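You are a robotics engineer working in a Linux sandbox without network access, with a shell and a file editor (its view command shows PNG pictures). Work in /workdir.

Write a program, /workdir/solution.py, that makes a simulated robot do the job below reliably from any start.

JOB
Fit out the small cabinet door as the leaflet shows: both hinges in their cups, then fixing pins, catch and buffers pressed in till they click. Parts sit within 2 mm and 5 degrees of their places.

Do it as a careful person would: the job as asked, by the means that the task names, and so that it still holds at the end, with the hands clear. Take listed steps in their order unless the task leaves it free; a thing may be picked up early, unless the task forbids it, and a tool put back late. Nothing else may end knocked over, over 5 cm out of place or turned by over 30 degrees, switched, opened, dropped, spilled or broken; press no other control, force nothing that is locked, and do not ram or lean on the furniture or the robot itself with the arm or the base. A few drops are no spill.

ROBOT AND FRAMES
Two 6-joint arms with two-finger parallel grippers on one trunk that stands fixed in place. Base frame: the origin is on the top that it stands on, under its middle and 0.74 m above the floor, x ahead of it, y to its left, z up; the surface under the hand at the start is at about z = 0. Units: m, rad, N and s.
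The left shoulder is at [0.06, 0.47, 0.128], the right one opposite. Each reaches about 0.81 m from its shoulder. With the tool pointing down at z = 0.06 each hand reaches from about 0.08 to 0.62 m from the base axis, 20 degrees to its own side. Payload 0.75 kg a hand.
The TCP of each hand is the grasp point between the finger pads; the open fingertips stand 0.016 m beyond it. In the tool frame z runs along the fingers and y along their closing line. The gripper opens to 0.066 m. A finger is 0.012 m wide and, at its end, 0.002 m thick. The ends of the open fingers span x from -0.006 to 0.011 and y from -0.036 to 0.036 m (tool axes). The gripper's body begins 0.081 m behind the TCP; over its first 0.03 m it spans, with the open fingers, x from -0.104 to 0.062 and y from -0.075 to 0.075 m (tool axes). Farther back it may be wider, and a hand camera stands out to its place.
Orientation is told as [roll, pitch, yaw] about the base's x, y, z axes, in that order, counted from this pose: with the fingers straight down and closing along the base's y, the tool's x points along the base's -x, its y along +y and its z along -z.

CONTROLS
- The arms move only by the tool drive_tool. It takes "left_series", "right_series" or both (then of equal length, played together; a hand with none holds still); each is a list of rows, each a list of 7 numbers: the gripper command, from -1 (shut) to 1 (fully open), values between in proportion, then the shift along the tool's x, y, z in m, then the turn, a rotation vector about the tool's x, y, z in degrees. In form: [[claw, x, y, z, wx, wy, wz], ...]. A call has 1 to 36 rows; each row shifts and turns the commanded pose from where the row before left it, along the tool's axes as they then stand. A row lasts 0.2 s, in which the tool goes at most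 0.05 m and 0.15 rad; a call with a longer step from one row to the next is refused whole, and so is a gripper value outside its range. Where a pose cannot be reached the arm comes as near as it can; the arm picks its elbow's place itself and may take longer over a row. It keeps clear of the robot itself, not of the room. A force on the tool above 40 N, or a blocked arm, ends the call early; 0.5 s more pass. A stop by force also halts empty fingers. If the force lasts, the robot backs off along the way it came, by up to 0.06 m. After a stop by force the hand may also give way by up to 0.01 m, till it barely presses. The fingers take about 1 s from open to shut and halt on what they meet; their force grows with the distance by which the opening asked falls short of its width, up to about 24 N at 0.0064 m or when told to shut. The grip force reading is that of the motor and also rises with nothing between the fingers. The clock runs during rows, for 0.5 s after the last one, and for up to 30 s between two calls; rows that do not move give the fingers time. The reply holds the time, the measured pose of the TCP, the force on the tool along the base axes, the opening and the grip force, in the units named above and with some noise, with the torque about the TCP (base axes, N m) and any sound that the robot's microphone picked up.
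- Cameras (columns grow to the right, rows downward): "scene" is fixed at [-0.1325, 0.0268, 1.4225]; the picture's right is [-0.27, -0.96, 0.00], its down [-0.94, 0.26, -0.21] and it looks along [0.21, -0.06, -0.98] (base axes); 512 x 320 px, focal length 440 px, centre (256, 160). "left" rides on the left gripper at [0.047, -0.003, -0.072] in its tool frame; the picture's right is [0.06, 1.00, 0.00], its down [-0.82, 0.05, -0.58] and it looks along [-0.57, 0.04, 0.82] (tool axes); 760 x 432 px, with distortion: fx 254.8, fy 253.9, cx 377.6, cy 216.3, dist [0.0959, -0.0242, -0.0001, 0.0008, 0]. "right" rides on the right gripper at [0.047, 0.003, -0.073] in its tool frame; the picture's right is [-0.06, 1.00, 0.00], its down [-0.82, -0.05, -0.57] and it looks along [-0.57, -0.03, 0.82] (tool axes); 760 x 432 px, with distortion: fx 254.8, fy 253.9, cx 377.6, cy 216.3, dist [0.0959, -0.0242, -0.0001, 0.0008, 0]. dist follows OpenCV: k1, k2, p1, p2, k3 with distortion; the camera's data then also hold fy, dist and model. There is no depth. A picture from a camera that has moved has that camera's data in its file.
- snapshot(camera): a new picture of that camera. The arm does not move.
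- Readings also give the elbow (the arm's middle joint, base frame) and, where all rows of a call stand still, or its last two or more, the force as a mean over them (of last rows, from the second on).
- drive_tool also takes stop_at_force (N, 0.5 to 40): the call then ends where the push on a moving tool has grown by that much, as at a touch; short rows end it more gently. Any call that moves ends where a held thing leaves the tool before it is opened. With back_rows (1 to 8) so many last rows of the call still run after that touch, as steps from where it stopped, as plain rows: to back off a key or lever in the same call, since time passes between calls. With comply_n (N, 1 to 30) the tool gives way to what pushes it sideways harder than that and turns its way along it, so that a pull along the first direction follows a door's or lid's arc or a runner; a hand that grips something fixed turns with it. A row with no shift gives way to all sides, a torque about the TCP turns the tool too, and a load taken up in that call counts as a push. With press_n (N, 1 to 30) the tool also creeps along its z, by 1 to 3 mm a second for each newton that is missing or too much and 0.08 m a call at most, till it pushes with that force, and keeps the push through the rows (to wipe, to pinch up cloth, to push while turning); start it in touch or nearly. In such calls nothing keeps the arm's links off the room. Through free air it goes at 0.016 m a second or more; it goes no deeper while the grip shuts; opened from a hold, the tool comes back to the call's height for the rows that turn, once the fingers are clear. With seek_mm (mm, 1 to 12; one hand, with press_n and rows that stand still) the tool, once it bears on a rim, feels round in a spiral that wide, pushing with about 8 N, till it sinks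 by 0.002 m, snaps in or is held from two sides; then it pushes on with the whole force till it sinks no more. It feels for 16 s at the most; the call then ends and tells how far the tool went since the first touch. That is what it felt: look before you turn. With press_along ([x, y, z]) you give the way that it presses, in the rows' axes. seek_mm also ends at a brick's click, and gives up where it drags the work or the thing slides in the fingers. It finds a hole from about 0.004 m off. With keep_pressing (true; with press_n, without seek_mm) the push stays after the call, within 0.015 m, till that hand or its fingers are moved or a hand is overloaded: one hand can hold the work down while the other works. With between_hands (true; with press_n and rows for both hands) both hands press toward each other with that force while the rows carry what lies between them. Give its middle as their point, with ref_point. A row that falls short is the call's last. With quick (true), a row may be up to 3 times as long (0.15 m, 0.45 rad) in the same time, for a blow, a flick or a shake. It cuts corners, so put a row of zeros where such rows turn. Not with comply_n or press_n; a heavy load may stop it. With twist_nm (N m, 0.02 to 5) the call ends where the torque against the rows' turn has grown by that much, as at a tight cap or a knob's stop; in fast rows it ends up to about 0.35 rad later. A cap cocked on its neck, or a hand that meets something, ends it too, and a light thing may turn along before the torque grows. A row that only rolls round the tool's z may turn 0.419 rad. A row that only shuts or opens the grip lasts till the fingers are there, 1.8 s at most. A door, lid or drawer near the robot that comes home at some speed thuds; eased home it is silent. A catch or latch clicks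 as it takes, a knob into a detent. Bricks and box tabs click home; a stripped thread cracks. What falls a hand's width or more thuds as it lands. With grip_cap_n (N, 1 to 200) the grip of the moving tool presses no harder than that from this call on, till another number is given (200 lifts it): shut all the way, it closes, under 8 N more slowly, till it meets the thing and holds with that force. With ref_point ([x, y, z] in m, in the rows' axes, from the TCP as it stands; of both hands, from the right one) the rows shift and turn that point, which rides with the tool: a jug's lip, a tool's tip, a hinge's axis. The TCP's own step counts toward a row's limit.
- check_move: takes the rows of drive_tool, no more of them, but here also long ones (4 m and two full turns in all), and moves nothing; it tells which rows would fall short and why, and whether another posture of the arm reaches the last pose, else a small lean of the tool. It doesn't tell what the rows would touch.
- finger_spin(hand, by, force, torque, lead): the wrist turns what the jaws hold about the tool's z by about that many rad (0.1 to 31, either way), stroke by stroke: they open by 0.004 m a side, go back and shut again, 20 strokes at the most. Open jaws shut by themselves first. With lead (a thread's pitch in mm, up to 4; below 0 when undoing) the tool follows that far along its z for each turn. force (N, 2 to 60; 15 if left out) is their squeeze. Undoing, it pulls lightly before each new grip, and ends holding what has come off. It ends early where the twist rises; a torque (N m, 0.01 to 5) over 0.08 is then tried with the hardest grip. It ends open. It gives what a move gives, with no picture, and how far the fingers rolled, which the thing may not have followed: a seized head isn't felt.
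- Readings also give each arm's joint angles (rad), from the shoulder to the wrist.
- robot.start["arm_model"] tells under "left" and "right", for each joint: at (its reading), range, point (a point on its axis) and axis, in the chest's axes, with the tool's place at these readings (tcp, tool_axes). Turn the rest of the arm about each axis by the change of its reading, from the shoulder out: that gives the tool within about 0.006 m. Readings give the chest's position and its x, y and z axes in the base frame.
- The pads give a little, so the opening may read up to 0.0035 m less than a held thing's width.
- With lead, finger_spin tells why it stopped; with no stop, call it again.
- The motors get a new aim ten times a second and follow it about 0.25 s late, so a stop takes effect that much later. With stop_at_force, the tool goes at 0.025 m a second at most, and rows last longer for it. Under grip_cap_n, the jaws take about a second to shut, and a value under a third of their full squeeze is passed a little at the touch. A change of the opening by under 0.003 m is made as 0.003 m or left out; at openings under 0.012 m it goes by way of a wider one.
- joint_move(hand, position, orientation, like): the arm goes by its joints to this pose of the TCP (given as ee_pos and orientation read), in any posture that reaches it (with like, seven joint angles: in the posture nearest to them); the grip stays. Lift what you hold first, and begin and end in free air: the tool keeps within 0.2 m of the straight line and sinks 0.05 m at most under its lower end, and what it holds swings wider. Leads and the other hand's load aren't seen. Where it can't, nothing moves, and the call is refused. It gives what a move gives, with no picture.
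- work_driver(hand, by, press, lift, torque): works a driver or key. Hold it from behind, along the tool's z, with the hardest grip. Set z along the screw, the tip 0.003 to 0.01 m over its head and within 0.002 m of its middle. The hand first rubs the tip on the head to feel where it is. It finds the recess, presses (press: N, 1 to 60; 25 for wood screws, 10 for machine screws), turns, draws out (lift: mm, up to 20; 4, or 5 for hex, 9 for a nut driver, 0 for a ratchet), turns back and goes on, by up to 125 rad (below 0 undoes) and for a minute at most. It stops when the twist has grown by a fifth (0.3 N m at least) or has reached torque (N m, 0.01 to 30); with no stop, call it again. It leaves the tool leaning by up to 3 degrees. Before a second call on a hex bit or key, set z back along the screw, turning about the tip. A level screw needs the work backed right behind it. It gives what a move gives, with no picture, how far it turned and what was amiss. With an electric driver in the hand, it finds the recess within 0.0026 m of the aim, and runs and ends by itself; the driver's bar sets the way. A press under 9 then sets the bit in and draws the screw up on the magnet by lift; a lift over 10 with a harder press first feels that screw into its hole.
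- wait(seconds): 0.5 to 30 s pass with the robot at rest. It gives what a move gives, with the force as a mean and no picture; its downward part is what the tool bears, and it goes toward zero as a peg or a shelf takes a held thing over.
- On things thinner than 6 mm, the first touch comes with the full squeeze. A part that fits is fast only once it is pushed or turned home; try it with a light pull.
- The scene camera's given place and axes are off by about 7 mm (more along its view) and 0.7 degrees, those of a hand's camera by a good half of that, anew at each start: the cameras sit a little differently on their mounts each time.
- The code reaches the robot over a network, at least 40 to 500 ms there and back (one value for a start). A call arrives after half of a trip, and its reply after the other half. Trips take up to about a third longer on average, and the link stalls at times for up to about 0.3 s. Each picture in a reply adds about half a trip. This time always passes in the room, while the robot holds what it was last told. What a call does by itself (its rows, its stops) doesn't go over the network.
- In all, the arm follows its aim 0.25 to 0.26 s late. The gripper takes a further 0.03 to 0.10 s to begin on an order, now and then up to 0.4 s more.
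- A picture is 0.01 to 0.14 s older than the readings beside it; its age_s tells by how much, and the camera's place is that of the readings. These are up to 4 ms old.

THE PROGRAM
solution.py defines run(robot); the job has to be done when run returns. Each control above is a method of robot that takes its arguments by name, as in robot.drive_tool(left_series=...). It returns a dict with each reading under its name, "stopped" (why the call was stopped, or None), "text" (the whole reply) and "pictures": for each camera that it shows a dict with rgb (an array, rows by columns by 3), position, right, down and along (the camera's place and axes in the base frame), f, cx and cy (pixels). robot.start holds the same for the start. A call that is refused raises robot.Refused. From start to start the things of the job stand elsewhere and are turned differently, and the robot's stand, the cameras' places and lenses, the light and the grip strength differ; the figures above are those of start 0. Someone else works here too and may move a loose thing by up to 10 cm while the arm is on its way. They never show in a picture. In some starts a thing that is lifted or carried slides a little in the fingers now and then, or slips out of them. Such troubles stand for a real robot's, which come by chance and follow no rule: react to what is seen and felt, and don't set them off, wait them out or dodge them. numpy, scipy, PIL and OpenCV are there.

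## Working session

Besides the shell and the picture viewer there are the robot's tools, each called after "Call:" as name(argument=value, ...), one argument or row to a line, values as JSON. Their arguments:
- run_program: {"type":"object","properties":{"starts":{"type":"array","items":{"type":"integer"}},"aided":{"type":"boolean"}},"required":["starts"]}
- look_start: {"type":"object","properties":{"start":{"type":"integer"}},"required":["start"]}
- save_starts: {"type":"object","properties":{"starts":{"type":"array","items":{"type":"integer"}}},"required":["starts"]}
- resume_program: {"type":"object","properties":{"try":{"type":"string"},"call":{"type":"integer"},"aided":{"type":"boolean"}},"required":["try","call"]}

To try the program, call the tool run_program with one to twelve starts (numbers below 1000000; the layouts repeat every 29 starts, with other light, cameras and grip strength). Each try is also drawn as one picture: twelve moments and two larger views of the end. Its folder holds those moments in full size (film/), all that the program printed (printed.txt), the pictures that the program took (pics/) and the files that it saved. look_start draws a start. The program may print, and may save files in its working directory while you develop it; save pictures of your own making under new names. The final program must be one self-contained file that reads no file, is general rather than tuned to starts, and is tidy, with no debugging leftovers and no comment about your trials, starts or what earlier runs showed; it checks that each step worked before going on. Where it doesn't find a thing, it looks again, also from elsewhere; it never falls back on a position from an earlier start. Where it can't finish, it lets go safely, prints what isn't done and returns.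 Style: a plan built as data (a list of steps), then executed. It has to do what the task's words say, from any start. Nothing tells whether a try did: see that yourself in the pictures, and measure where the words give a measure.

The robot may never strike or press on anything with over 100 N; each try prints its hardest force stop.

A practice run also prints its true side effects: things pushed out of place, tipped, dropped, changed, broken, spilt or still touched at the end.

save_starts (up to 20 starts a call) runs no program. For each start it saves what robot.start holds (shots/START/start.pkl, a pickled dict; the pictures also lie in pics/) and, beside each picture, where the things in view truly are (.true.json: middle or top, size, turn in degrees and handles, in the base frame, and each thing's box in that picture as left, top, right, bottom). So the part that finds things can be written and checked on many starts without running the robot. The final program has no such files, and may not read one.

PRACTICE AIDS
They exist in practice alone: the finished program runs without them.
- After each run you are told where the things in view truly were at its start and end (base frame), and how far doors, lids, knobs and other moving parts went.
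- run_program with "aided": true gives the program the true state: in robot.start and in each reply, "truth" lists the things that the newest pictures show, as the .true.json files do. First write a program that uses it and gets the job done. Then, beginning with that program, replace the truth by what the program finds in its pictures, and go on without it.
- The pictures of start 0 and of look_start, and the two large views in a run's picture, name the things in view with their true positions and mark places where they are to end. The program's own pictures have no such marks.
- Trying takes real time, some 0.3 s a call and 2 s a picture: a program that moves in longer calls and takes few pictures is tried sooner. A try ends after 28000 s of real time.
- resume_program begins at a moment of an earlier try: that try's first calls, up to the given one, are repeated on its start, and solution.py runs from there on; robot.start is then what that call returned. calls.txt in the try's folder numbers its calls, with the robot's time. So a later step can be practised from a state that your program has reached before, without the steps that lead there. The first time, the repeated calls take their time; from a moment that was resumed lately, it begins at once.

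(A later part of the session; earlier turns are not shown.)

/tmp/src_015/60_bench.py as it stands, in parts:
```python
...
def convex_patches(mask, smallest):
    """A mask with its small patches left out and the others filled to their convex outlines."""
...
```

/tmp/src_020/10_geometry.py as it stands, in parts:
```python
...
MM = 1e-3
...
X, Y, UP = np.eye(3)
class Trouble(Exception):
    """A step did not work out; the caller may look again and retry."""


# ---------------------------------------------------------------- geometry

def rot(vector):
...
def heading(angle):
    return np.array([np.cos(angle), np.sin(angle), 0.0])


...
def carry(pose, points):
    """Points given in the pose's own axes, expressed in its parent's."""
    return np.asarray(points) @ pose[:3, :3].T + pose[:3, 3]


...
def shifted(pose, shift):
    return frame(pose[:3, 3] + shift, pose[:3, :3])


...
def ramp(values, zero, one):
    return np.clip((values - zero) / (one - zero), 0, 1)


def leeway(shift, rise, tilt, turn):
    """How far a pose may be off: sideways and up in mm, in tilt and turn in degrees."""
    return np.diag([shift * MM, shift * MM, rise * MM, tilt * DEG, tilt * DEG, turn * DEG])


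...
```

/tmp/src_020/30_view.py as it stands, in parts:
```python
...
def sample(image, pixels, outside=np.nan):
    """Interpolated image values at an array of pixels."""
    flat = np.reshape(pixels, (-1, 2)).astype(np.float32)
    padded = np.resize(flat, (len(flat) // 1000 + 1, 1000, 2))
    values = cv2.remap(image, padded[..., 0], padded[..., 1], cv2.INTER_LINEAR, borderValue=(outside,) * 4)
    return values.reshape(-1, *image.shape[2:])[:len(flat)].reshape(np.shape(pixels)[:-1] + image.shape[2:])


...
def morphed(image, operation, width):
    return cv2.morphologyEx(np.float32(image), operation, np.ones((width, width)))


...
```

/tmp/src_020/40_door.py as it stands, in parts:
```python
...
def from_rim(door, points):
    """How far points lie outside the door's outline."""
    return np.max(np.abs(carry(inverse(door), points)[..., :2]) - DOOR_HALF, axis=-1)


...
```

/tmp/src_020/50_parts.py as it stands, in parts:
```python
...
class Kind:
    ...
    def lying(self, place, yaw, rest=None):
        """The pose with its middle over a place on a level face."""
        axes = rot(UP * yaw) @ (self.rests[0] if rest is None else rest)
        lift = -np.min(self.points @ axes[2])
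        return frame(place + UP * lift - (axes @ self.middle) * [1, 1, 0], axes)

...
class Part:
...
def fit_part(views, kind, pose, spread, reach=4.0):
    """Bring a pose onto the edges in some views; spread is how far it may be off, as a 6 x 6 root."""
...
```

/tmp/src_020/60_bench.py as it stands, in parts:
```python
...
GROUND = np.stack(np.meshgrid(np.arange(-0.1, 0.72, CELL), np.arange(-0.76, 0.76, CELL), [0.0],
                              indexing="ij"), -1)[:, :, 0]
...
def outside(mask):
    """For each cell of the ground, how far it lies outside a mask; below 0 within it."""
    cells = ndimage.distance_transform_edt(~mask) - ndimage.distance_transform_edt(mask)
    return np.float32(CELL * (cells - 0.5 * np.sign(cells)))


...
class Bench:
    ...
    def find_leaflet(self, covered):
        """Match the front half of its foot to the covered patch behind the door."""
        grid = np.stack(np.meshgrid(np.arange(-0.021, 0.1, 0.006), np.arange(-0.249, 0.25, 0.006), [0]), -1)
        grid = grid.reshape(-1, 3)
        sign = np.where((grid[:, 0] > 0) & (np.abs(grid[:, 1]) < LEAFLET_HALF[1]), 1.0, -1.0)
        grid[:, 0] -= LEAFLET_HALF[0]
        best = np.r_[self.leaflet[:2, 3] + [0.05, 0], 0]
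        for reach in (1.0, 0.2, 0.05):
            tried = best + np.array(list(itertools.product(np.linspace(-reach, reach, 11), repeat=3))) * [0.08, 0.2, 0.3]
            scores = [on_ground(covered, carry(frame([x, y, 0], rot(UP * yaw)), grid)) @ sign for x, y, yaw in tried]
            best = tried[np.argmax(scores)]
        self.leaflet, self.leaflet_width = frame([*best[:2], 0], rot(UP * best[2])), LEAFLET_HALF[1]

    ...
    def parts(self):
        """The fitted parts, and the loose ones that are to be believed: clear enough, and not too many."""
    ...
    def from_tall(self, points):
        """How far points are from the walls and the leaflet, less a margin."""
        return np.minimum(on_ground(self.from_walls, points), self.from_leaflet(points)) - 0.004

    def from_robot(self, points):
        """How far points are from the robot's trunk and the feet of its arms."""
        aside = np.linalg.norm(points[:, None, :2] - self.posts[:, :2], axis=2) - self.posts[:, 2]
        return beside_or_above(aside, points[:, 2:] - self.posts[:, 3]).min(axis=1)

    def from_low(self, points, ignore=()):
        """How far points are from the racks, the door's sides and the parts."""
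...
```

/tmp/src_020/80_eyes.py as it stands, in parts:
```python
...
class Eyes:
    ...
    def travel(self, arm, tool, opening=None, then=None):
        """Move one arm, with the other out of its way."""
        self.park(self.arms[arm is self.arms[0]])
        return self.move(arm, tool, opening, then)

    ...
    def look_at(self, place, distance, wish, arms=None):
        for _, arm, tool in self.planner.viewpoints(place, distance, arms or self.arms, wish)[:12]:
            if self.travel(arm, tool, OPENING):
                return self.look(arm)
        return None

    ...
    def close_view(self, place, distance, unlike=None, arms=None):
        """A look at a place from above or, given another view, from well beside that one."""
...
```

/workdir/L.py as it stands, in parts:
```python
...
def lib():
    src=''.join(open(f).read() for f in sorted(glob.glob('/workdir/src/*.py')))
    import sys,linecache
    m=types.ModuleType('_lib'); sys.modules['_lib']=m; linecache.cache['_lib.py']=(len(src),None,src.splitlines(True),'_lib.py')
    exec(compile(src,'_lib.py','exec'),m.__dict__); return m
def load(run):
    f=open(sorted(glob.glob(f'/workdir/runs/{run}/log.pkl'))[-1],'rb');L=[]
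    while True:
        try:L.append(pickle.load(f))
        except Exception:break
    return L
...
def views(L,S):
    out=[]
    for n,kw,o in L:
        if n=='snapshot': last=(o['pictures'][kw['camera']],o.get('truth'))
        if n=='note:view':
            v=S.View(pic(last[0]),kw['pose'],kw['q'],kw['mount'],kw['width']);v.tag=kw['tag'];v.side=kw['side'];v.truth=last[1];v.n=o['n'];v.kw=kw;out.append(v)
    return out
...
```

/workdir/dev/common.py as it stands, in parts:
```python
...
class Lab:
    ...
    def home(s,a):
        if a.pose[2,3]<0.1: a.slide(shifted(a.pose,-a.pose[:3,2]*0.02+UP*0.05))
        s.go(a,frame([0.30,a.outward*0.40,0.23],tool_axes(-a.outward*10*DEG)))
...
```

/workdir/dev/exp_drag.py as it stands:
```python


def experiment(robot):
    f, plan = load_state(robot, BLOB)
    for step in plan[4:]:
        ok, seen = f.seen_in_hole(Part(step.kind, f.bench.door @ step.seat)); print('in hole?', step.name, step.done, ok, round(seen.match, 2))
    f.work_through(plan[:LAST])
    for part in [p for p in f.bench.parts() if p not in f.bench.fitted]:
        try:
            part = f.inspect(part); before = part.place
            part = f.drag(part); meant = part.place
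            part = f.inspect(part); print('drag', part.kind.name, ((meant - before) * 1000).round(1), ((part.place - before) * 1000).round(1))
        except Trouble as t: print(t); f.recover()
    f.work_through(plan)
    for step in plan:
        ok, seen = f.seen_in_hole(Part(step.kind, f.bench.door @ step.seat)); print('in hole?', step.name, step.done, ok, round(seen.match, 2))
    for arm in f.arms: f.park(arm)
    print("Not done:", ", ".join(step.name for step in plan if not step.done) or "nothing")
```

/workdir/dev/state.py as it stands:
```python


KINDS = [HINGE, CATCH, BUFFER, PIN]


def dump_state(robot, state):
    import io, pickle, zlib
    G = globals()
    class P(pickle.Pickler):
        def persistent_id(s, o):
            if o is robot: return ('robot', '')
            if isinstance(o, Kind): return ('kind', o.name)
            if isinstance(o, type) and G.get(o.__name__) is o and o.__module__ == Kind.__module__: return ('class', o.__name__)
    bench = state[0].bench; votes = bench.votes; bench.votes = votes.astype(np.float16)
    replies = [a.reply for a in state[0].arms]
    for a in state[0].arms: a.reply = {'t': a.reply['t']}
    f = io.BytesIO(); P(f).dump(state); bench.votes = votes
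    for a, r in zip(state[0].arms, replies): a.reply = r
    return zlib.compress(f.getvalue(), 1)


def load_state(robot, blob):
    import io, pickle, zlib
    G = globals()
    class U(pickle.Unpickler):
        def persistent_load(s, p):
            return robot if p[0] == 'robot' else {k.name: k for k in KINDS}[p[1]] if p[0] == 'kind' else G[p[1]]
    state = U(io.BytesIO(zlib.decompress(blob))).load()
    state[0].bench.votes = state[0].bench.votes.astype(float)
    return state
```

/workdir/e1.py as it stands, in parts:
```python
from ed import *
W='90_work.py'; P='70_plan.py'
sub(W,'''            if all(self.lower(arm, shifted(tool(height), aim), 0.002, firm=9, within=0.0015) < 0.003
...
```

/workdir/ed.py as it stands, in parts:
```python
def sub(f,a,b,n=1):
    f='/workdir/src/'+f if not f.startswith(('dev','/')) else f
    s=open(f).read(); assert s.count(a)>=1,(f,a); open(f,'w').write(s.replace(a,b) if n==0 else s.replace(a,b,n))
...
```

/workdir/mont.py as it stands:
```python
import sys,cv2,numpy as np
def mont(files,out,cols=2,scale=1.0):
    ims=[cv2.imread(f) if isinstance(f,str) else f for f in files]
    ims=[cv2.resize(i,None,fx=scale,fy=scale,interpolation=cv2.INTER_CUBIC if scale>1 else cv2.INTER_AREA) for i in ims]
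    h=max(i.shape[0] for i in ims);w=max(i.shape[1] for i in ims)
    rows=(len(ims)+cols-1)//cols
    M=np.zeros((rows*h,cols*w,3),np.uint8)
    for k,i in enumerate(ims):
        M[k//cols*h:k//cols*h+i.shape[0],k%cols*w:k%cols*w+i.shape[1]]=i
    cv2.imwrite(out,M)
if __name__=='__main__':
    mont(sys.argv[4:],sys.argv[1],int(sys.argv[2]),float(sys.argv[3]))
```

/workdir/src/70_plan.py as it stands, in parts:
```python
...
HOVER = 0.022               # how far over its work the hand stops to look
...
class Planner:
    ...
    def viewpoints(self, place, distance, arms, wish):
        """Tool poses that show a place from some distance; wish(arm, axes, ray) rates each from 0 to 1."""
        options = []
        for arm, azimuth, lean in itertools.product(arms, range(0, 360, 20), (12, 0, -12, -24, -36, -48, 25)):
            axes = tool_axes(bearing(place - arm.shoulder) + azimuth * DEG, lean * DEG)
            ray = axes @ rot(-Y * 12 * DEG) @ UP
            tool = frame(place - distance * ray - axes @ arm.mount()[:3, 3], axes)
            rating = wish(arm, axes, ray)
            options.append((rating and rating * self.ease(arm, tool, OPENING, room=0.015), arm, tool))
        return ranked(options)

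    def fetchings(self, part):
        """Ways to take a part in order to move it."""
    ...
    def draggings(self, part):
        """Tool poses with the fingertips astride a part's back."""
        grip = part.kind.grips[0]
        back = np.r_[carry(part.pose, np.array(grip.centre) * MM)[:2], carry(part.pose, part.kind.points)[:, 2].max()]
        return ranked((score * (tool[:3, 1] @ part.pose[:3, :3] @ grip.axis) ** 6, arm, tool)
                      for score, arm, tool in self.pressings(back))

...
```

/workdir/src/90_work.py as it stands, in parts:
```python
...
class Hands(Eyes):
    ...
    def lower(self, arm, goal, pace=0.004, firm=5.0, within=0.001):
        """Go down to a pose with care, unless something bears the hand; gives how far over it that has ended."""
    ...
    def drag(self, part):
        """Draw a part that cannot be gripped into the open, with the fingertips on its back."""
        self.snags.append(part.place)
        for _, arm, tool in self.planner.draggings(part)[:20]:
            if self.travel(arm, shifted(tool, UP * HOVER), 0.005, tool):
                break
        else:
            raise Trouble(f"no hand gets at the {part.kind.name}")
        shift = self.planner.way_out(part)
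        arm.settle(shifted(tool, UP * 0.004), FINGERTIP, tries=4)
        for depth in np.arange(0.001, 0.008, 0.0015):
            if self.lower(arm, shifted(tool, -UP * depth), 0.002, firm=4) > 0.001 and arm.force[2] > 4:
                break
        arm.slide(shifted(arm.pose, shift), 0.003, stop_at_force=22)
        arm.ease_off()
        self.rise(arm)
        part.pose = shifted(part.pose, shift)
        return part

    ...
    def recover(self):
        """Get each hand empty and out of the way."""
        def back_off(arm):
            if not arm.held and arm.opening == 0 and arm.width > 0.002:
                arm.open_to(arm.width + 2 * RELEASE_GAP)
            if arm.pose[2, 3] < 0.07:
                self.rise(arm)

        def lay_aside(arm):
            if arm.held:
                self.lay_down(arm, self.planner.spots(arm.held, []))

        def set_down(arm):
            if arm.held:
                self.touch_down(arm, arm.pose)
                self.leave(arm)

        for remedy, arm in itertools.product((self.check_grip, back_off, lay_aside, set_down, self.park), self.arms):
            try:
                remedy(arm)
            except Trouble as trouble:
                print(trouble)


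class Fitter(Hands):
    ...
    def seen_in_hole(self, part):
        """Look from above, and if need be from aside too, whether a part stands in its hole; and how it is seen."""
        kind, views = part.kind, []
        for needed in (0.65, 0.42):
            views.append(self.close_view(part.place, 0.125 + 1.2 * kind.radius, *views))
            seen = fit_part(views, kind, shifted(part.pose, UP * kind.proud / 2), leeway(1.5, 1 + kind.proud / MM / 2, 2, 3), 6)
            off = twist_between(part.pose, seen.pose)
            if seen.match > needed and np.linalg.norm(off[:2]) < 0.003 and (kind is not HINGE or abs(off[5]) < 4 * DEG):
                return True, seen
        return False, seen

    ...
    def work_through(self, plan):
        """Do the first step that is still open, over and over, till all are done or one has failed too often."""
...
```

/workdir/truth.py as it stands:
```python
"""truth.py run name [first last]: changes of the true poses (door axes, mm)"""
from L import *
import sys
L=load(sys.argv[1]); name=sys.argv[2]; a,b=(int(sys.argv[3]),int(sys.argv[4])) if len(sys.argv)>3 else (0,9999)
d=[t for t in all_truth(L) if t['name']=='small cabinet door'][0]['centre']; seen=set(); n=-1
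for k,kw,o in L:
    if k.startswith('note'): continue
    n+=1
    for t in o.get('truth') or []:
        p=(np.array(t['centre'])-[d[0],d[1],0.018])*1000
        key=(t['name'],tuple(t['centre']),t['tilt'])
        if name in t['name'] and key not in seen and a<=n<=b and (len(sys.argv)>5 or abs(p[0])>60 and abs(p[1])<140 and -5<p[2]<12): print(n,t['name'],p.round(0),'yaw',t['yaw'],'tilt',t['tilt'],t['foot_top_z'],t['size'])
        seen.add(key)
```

```bash
cd /workdir && awk '/ drag\(/{p=1} p{print} /drag ->/{p=0}' runs/021_start2906/trace.txt | cut -c1-200 | head -60; grep -c . runs/021_start2906/trace.txt; grep "!!" runs/021_start2906/trace.txt | head;  python3 truth.py 021_start2906 buffer 0 9999 all | cut -c1-100 | head -24
```

```text
  45   1088    drag(pin@[148.6 -115.6 6.0] m0.85 yaw67 zx[1.0, -0.0, 0.0])
  45   1088      pressings([146.0 -121.9 12.0]) -> <84:<3:0.7306 right[148.8 -129.3 71.3] w66.1 F[1.3, 3.4, -0.4]>> 0.2s
  45   1088     draggings(pin@[148.6 -115.6 6.0] m0.85 yaw67 zx[1.0, -0.0, 0.0]) -> <84:<3:0.5410 right[148.8 -129.3 71.3] w66.1 F[1.3, 3.4, -0.4]>> 0.2s
  48   1096     moved right [150.3 -121.0 49.6] az60 t12
  48   1096     way_out(pin@[148.6 -115.6 6.0] m0.85 yaw67 zx[1.0, -0.0, 0.0]) -> [-21.3 5.7 0.0] 0.0s
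  52   1102     settle([150.3 -121.0 31.6] az60 t12, [3.0 0.0 16.0]) -> 0.0010 right[150.3 -120.4 32.2] w5.0 F[0.7, -0.4, 0.1]
  56   1107     lower(right[150.3 -120.4 32.2] w5.0 F[0.7, -0.4, 0.1], [150.3 -121.0 26.6] az60 t12, 0.0020) -> 0.0011 right[151.0 -119.9 27.7] w4.8 F[-0.1, -4.6, 6.3]
  58   1111    drag -> pin@[127.3 -109.9 6.0] m0.85 yaw67 zx[1.0, -0.0, 0.0] 
 161   1288  drag(buffer@[228.7 -387.1 7.7] m0.69 yaw24 zx[1.0, -0.0, 0.0])
 161   1288    pressings([224.3 -389.0 15.2]) -> <117:<3:1.0000 right[227.7 -374.9 71.0] w66.1 F[1.8, 1.9, -1.0]>> 0.4s
 161   1288   draggings(buffer@[228.7 -387.1 7.7] m0.69 yaw24 zx[1.0, -0.0, 0.0]) -> <117:<3:0.9651 right[227.7 -374.9 71.0] w66.1 F[1.8, 1.9, -1.0]>> 0.4s
 164   1296   moved right [226.9 -387.5 53.2] az30 t0
 164   1296   way_out(buffer@[228.7 -387.1 7.7] m0.69 yaw24 zx[1.0, -0.0, 0.0]) -> [15.6 -15.6 0.0] 0.0s
 166   1300   settle([226.9 -387.5 35.2] az30 t0, [3.0 0.0 16.0]) -> 0.0003 right[227.1 -387.4 35.0] w5.3 F[-0.6, 0.1, 1.4]
 167   1301   lower(right[227.1 -387.4 35.0] w5.3 F[-0.6, 0.1, 1.4], [226.9 -387.5 30.2] az30 t0, 0.0020) -> 0.0008 right[226.7 -387.7 30.9] w5.3 F[0.1, -0.1, 7.2]
 168   1302   lower(right[226.7 -387.7 30.9] w5.3 F[0.1, -0.1, 7.2], [226.9 -387.5 28.7] az30 t0, 0.0020) -> 0.0018 right[227.3 -387.2 30.4] w5.3 F[-5.4, -4.1, 19.2]
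 171   1308  drag -> buffer@[244.2 -402.6 7.7] m0.69 yaw24 zx[1.0, -0.0, 0.0] 
 184   1323  drag(catch@[335.0 -403.8 9.0] m0.81 yaw-232 zx[0.99, -0.01, 0.15])
 184   1323    pressings([338.1 -407.9 18.7]) -> <165:<3:1.0000 right[342.2 -427.9 85.7] w66.1 F[-3.3, 0.6, -0.3]>> 0.4s
 184   1323   draggings(catch@[335.0 -403.8 9.0] m0.81 yaw-232 zx[0.99, -0.01, 0.15]) -> <165:<3:0.9364 right[342.2 -427.9 85.7] w66.1 F[-3.3, 0.6, -0.3]>> 0.4s
 187   1334   moved right [339.6 -410.5 56.7] az-60 t0
 187   1334   way_out(catch@[335.0 -403.8 9.0] m0.81 yaw-232 zx[0.99, -0.01, 0.15]) -> [0.0 22.0 0.0] 0.0s
 190   1338   settle([339.6 -410.5 38.7] az-60 t0, [3.0 0.0 16.0]) -> 0.0007 right[340.0 -410.9 38.2] w5.3 F[0.1, 0.4, -0.4]
 191   1340   lower(right[340.0 -410.9 38.2] w5.3 F[0.1, 0.4, -0.4], [339.6 -410.5 33.7] az-60 t0, 0.0020) -> -0.0009 right[338.2 -411.0 32.8] w5.3 F[0.5, -0.8, 1.6]
 192   1341   lower(right[338.2 -411.0 32.8] w5.3 F[0.5, -0.8, 1.6], [339.6 -410.5 32.2] az-60 t0, 0.0020) -> 0.0007 right[339.1 -410.8 32.9] w5.3 F[-3.5, 0.1, 3.3]
 193   1342   lower(right[339.1 -410.8 32.9] w5.3 F[-3.5, 0.1, 3.3], [339.6 -410.5 30.7] az-60 t0, 0.0020) -> 0.0019 right[339.4 -410.7 32.6] w5.3 F[-0.6, -0.1, 14.7]
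 196   1347  drag -> catch@[335.0 -381.8 9.0] m0.81 yaw-232 zx[0.99, -0.01, 0.15] 
 210   1372  drag(buffer@[126.1 -229.4 7.7] m0.91 yaw-19 zx[1.0, 0.0, 0.0])
 210   1372    pressings([121.6 -227.8 15.2]) -> <59:<3:0.8758 right[137.3 -225.3 70.2] w65.5 F[-1.9, -3.3, -0.6]>> 0.2s
 210   1372   draggings(buffer@[126.1 -229.4 7.7] m0.91 yaw-19 zx[1.0, 0.0, 0.0]) -> <59:<3:0.6785 right[137.3 -225.3 70.2] w65.5 F[-1.9, -3.3, -0.6]>> 0.2s
 213   1378   moved right [118.1 -225.8 54.4] az150 t12
 213   1378   way_out(buffer@[126.1 -229.4 7.7] m0.91 yaw-19 zx[1.0, 0.0, 0.0]) -> [11.0 19.1 0.0] 0.0s
 216   1382   settle([118.1 -225.8 36.4] az150 t12, [3.0 0.0 16.0]) -> 0.0006 right[117.8 -226.3 36.4] w4.5 F[-0.9, 0.6, -0.8]
 217   1384   lower(right[117.8 -226.3 36.4] w4.5 F[-0.9, 0.6, -0.8], [118.1 -225.8 31.4] az150 t12, 0.0020) -> 0.0009 right[119.1 -225.4 32.2] w4.5 F[-1.3, -2.2, 3.9]
 218   1385   lower(right[119.1 -225.4 32.2] w4.5 F[-1.3, -2.2, 3.9], [118.1 -225.8 29.9] az150 t12, 0.0020) -> 0.0023 right[119.6 -223.2 32.2] w4.5 F[0.4, -2.5, 7.4]
 220   1389  drag -> buffer@[137.1 -210.4 7.7] m0.91 yaw-19 zx[1.0, 0.0, 0.0] 
608
0 door buffer [-153. -254.  -10.] yaw -19.0 tilt 90 [0.0, 0.015] [0.015, 0.015, 0.02]
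0 door buffer [ -49. -412.  -10.] yaw 24.0 tilt 90 [0.0, 0.015] [0.015, 0.015, 0.02]
167 door buffer [ -49. -412.  -11.] yaw -17.0 tilt 89 [0.0, 0.015] [0.015, 0.015, 0.02]
168 door buffer [ -49. -411.  -11.] yaw -1.0 tilt 89 [-0.001, 0.015] [0.015, 0.015, 0.02]
169 door buffer [ -40. -418.  -11.] yaw -45.0 tilt 71 [-0.004, 0.018] [0.015, 0.015, 0.02]
170 door buffer [ -39. -417.  -11.] yaw -45.0 tilt 67 [-0.004, 0.018] [0.015, 0.015, 0.02]
171 door buffer [ -48. -411.  -10.] yaw -57.0 tilt 90 [-0.001, 0.017] [0.015, 0.015, 0.02]
217 door buffer [-153. -254.  -11.] yaw 53.0 tilt 90 [0.0, 0.015] [0.015, 0.015, 0.02]
218 door buffer [-152. -253.  -11.] yaw 75.0 tilt 91 [-0.001, 0.016] [0.015, 0.015, 0.02]
219 door buffer [-150. -245.  -11.] yaw 67.0 tilt 90 [-0.002, 0.016] [0.015, 0.015, 0.02]
322 door buffer [-150. -245.  -10.] yaw 67.0 tilt 90 [-0.001, 0.017] [0.015, 0.015, 0.02]
323 door buffer [-150. -245.   19.] yaw 67.0 tilt 90 [0.028, 0.046] [0.015, 0.015, 0.02]
325 door buffer [ -36. -107.   44.] yaw -102.0 tilt 108 [0.052, 0.073] [0.015, 0.015, 0.02]
326 door buffer [-13. -54.  31.] yaw -45.0 tilt 90 [0.04, 0.059] [0.015, 0.015, 0.02]
327 door buffer [-12. -54.  32.] yaw -44.0 tilt 90 [0.04, 0.059] [0.015, 0.015, 0.02]
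328 door buffer [-11. -55.   8.] yaw -45.0 tilt 90 [0.017, 0.035] [0.015, 0.015, 0.02]
329 door buffer [-11. -54.   8.] yaw -45.0 tilt 90 [0.017, 0.035] [0.015, 0.015, 0.02]
330 door buffer [-11. -52.   9.] yaw -45.0 tilt 90 [0.018, 0.036] [0.015, 0.015, 0.02]
331 door buffer [-11. -52.   7.] yaw -45.0 tilt 90 [0.016, 0.034] [0.015, 0.015, 0.02]
351 door buffer [-11. -51.   7.] yaw -45.0 tilt 90 [0.016, 0.035] [0.015, 0.015, 0.02]
352 door buffer [-11. -51.  38.] yaw -45.0 tilt 90 [0.047, 0.065] [0.015, 0.015, 0.02]
354 door buffer [-90. 131.  22.] yaw 90.0 tilt 0 [0.031, 0.05] [0.015, 0.015, 0.02]
356 door buffer [-89. 131.  13.] yaw 90.0 tilt 1 [0.021, 0.041] [0.015, 0.015, 0.02]
358 door buffer [-88. 130.  16.] yaw 90.0 tilt 0 [0.025, 0.044] [0.015, 0.015, 0.02]
```

```bash
cd /workdir && python3 - <<'E'
from ed import *
W='90_work.py'
sub(W,'''            if self.travel(arm, shifted(tool, UP * HOVER), 0.005, tool):''','''            if self.travel(arm, shifted(tool, UP * HOVER), 0.65 * min(part.kind.grips[0].width, 15) * MM, tool):''')
sub(W,'''        for depth in np.arange(0.001, 0.008, 0.0015):
            if self.lower(arm, shifted(tool, -UP * depth), 0.002, firm=4) > 0.001 and arm.force[2] > 4:
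                break
''','''        for depth in np.arange(0.002, 0.009, 0.0012):
            self.lower(arm, shifted(tool, -UP * depth), 0.002)
            if arm.force[2] > 5:
                break
''')
E
python3 - <<'E'
s=open('/workdir/dev/exp_drag.py').read()
s=s.replace('''    for step in plan[4:]:
        ok, seen = f.seen_in_hole(Part(step.kind, f.bench.door @ step.seat)); print('in hole?', step.name, step.done, ok, round(seen.match, 2))
''','').replace("    f.work_through(plan[:LAST])\n","").replace("for part in [p for p in f.bench.parts() if p not in f.bench.fitted]:","for part in 2 * [p for p in f.bench.parts() if p not in f.bench.fitted]:")
s=s[:s.index("    f.work_through(plan)")]
open('/workdir/dev/exp_drag.py','w').write(s)
E
./mk.sh dev/blob.py dev/exp_drag.py
```

```text
2115 solution.py
```

Call:
resume_program(
  try="020_start2906",
  call=596,
  aided=true,
)

```text
start 2906: the program ran to its end; ended at 1366 s after 205 calls; force stops 0; side effects: none; picture: runs/022_start2906/film.png
truly, at the start (base frame, m): pin-on hinge middle [0.26, 0.289, 0.013], turned -9.0 degrees; pin-on hinge middle [0.241, 0.453, 0.015], turned -144.0 degrees; fixing pin middle [0.068, -0.133, 0.006], turned 110.0 degrees; fixing pin middle [0.343, -0.292, 0.006], turned 11.0 degrees; fixing pin middle [0.112, -0.029, 0.006], turned -77.0 degrees; door buffer middle [0.128, -0.229, 0.008], turned -19.0 degrees; door buffer middle [0.232, -0.387, 0.008], turned 24.0 degrees; press-in catch middle [0.337, -0.403, 0.008], turned 39.0 degrees; cabinet door leaflet middle [0.539, -0.033, 0.133], turned -88.0 degrees; small cabinet door middle [0.28, 0.025, 0.009], turned -90.0 degrees; fittings box leaflet middle [0.508, 0.87, 0.133], turned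 -90.0 degrees
truly, at the end (base frame, m): pin-on hinge middle [0.382, -0.065, 0.022], turned -90.0 degrees; pin-on hinge middle [0.382, 0.116, 0.022], turned -90.0 degrees; fixing pin middle [0.135, -0.108, 0.006], turned 155.0 degrees; fixing pin middle [0.352, 0.141, 0.019], turned 76.0 degrees; fixing pin middle [0.352, 0.089, 0.019], turned 135.0 degrees; press-in catch middle [0.341, -0.357, 0.008], turned 39.0 degrees; small cabinet door middle [0.281, 0.025, 0.009], turned -90.0 degrees; cabinet door leaflet middle [0.539, -0.033, 0.133], turned -88.0 degrees
drag buffer [ 15.6 -15.6   0. ] [ 19.1 -13.5  -0.5]
drag buffer [11.  19.1  0. ] [ 4.8 11.3 -0.1]
drag catch [ 0. 22.  0.] [ 3.1 23.6 -1.1]
drag pin [-21.3   5.7   0. ] [-10.5   3.8  -0. ]
drag buffer [21.3 -5.7  0. ] [10.6 -5.1  0.5]
drag buffer [11.  19.1  0. ] [ 1.5  3.9 -0.1]
drag catch [ 0. 22.  0.] [ 1.4 23.5  0.2]
drag pin [-21.3   5.7   0. ] [-5.6  3.9 -0. ]
```

```bash
cd /workdir && cat > an37.py <<'E'
from L import *
import sys,zlib,io
S=lib(); exec(open('dev/state.py').read(),S.__dict__); rng=np.random.default_rng(int(sys.argv[1])); tot=[0,0,0]
for r in sys.argv[2:]:
    L=load(r); blob=[kw['blob'] for n,kw,o in L if n=='note:state'][0]; f,plan=S.load_state(None,blob); b=f.bench; parts=b.parts()
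    for k in range(36):
        p=parts[k%len(parts)]; old=p.pose
        for _ in range(200):
            place=p.place*[1,1,0]+rng.uniform(.03,.1)*S.heading(rng.uniform(0,7)); pose=p.kind.lying(place,rng.uniform(0,7)); pts=S.carry(pose,p.kind.points)
            if b.from_low(pts,[p]).min()>0.001 and S.from_rim(b.door,pts).min()>0.001 and b.from_tall(pts).min()>0 and b.from_robot(pts).min()>0 and place[0]>0.0: break
        p.pose=pose; F=f.planner.fetchings(p); tot[0]+=1
        if not F:
            tot[1]+=1; D=f.planner.draggings(p); tot[2]+=not D
            print(r,p.kind.name,(place*1000).round(0),'low %.0f tall %.0f robot %.0f'%(b.from_low(pts,[p]).min()*1000,b.from_tall(pts).min()*1000,b.from_robot(pts).min()*1000),'drag',len(D),round(D[0][0],2) if D else '',flush=True)
        p.pose=old
print(tot)
E
(OMP_NUM_THREADS=1 python3 an37.py 1 020_start2906 020_start44 020_start40 020_start48 > /tmp/a1.txt &  OMP_NUM_THREADS=1 python3 an37.py 2 020_start30 020_start32 020_start39 020_start47 > /tmp/a2.txt; wait); cat /tmp/a1.txt /tmp/a2.txt
```

```text
020_start44 pin [  48. -355.    0.] low 165 tall 276 robot 0 drag 3 0.1
[144, 1, 0]
[144, 0, 0]
```

```bash
cd /workdir && python3 - <<'E'
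from ed import *
W='90_work.py'
s=open('src/10_geometry.py').read()
open('src/10_geometry.py','w').write('''"""Fits out the small cabinet door: both hinges, then the fixing pins, the catch and the buffers.

The hands first calibrate themselves on the door and look over the table. Each step of the plan then takes a part,
lays it on the door so that it can be gripped for fitting, sets it into its hole and presses it home. A step counts
as done once its click was heard or, for a hinge, once it is felt and seen in its cup.
"""
'''+s)
sub('10_geometry.py','''    """A step did not work out; the caller may look again and retry."""
''','''    """A step did not work out; the caller may look again and retry."""


SETBACKS = (Trouble, ValueError, cv2.error)     # a picture that cannot be worked out is one, too
''')
sub(W,'except Trouble as trouble:','except SETBACKS as trouble:',0)
E
awk 'length>120{print FILENAME": "FNR": "$0}' src/*.py; python3 -m pyflakes --version 2>&1 | head -1
```

```text
src/50_parts.py: 146:     light, tint = sample(view.light, spots, 0), sample(-2.5 * view.redness if kind.colour == "red" else view.warmth, spots, 0)
src/50_parts.py: 152:     offset = offsets[2:-2][peak] + np.clip(0.25 * (before - after) / np.minimum(before - 2 * top + after, -1e-6), -0.5, 0.5)
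src/60_bench.py: 64:         self.from_racks = outside(convex_patches(morphed(yellow, cv2.MORPH_OPEN, 3), 20) & (from_rim(self.door, GROUND) > 0))
src/60_bench.py: 80:             tried = best + np.array(list(itertools.product(np.linspace(-reach, reach, 11), repeat=3))) * [0.08, 0.2, 0.3]
src/70_plan.py: 160:         for arm, azimuth, lean, side in itertools.product(self.arms, range(0, 360, 30), (0, 12, 24), (0, 12, -12, 24, -24)):
src/80_eyes.py: 174:             view = self.look_at(place, 0.26, lambda _, axes, ray: ramp(-axes[:, 0] @ outward, 0.3, 1) * ray[2] ** 4, [arm])
src/90_work.py: 299:             seen = fit_part(views, kind, shifted(part.pose, UP * kind.proud / 2), leeway(1.5, 1 + kind.proud / MM / 2, 2, 3), 6)
python3.13: No module named pyflakes
```

```bash
cd /workdir && python3 - <<'E'
from ed import *
sub('50_parts.py','''    light, tint = sample(view.light, spots, 0), sample(-2.5 * view.redness if kind.colour == "red" else view.warmth, spots, 0)
''','''    light = sample(view.light, spots, 0)
    tint = sample(-2.5 * view.redness if kind.colour == "red" else view.warmth, spots, 0)
''')
sub('50_parts.py','''    offset = offsets[2:-2][peak] + np.clip(0.25 * (before - after) / np.minimum(before - 2 * top + after, -1e-6), -0.5, 0.5)
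    return offset, top,''','''    between = np.clip(0.25 * (before - after) / np.minimum(before - 2 * top + after, -1e-6), -0.5, 0.5)
    return offsets[2:-2][peak] + between, top,''')
sub('60_bench.py','''        self.from_racks = outside(convex_patches(morphed(yellow, cv2.MORPH_OPEN, 3), 20) & (from_rim(self.door, GROUND) > 0))
''','''        racks = convex_patches(morphed(yellow, cv2.MORPH_OPEN, 3), 20)
        self.from_racks = outside(racks & (from_rim(self.door, GROUND) > 0))
''')
sub('60_bench.py','''        for reach in (1.0, 0.2, 0.05):
            tried = best + np.array(list(itertools.product(np.linspace(-reach, reach, 11), repeat=3))) * [0.08, 0.2, 0.3]
''','''        changes = np.array(list(itertools.product(np.linspace(-1, 1, 11), repeat=3))) * [0.08, 0.2, 0.3]
        for reach in (1.0, 0.2, 0.05):
            tried = best + reach * changes
''')
sub('70_plan.py','''        options = []
        for arm, azimuth, lean, side in itertools.product(self.arms, range(0, 360, 30), (0, 12, 24), (0, 12, -12, 24, -24)):
''','''        options, leans, sides = [], (0, 12, 24), (0, 12, -12, 24, -24)
        for arm, azimuth, lean, side in itertools.product(self.arms, range(0, 360, 30), leans, sides):
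''')
sub('80_eyes.py','''            view = self.look_at(place, 0.26, lambda _, axes, ray: ramp(-axes[:, 0] @ outward, 0.3, 1) * ray[2] ** 4, [arm])
''','''            view = self.look_at(place, 0.26, lambda _, axes, ray: ramp(-axes[:, 0] @ outward, 0.3, 1) * ray[2] ** 4,
                                [arm])
''')
sub('90_work.py','''        kind, views = part.kind, []
        for needed in (0.65, 0.42):
            views.append(self.close_view(part.place, 0.125 + 1.2 * kind.radius, *views))
            seen = fit_part(views, kind, shifted(part.pose, UP * kind.proud / 2), leeway(1.5, 1 + kind.proud / MM / 2, 2, 3), 6)
''','''        kind, views = part.kind, []
        doubt = leeway(1.5, 1 + kind.proud / MM / 2, 2, 3)
        for needed in (0.65, 0.42):
            views.append(self.close_view(part.place, 0.125 + 1.2 * kind.radius, *views))
            seen = fit_part(views, kind, shifted(part.pose, UP * kind.proud / 2), doubt, 6)
''')
E
cat > lint.py <<'E'
import ast,glob,builtins,re,symtable
src=''.join(open(f).read() for f in sorted(glob.glob('src/*.py'))); t=ast.parse(src)
top=symtable.symtable(src,'s','exec'); G={s.get_name() for s in top.get_symbols() if s.is_assigned() or s.is_imported() or s.is_namespace()}
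def walk(tb):
    for s in tb.get_symbols():
        if s.is_global() and s.get_name() not in G and not hasattr(builtins,s.get_name()): print('undefined',s.get_name(),tb.get_name())
        if tb.get_type()==symtable.SymbolTableType.FUNCTION and s.is_local() and not s.is_referenced() and s.get_name()[0] not in '_.' and not any(s.get_name() in c.get_identifiers() for c in tb.get_children()): print('unused local',s.get_name(),tb.get_name())
    for c in tb.get_children(): walk(c)
walk(top)
names=G|{n.name for n in ast.walk(t) if isinstance(n,ast.FunctionDef)}|{n.attr for n in ast.walk(t) if isinstance(n,ast.Attribute) and isinstance(n.ctx,ast.Store)}
for n in sorted(names):
    if len(re.findall(r'\b'+n+r'\b',src))<2 and not n.startswith('__'): print('unused',n)
print([i+1 for i,l in enumerate(src.split('\n')) if len(l)>120], len(src.split('\n')))
E
python3 lint.py; ./mk.sh
```

```text
unused local x turned
unused local y turned
unused local count turned
unused local self rows_through
unused local at in_rows
unused local mount misses
unused local across shut_finger
unused local z shut_finger
unused local length round_grips
unused local middle round_grips
unused local rolls round_grips
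unused local moved misses
unused local view silhouette
unused local pose silhouette
unused local covered find_leaflet
unused local sign find_leaflet
unused local heights bodies
unused local width clearance
unused local tool ease
unused local flip fetchings
unused local holds spots
unused local robot __init__
unused local self study_door
unused local search parts_in
unused local under measure
unused local yaw measure
unused local turns measure
unused local self let_go
unused run
[] 1946
2115 solution.py
```

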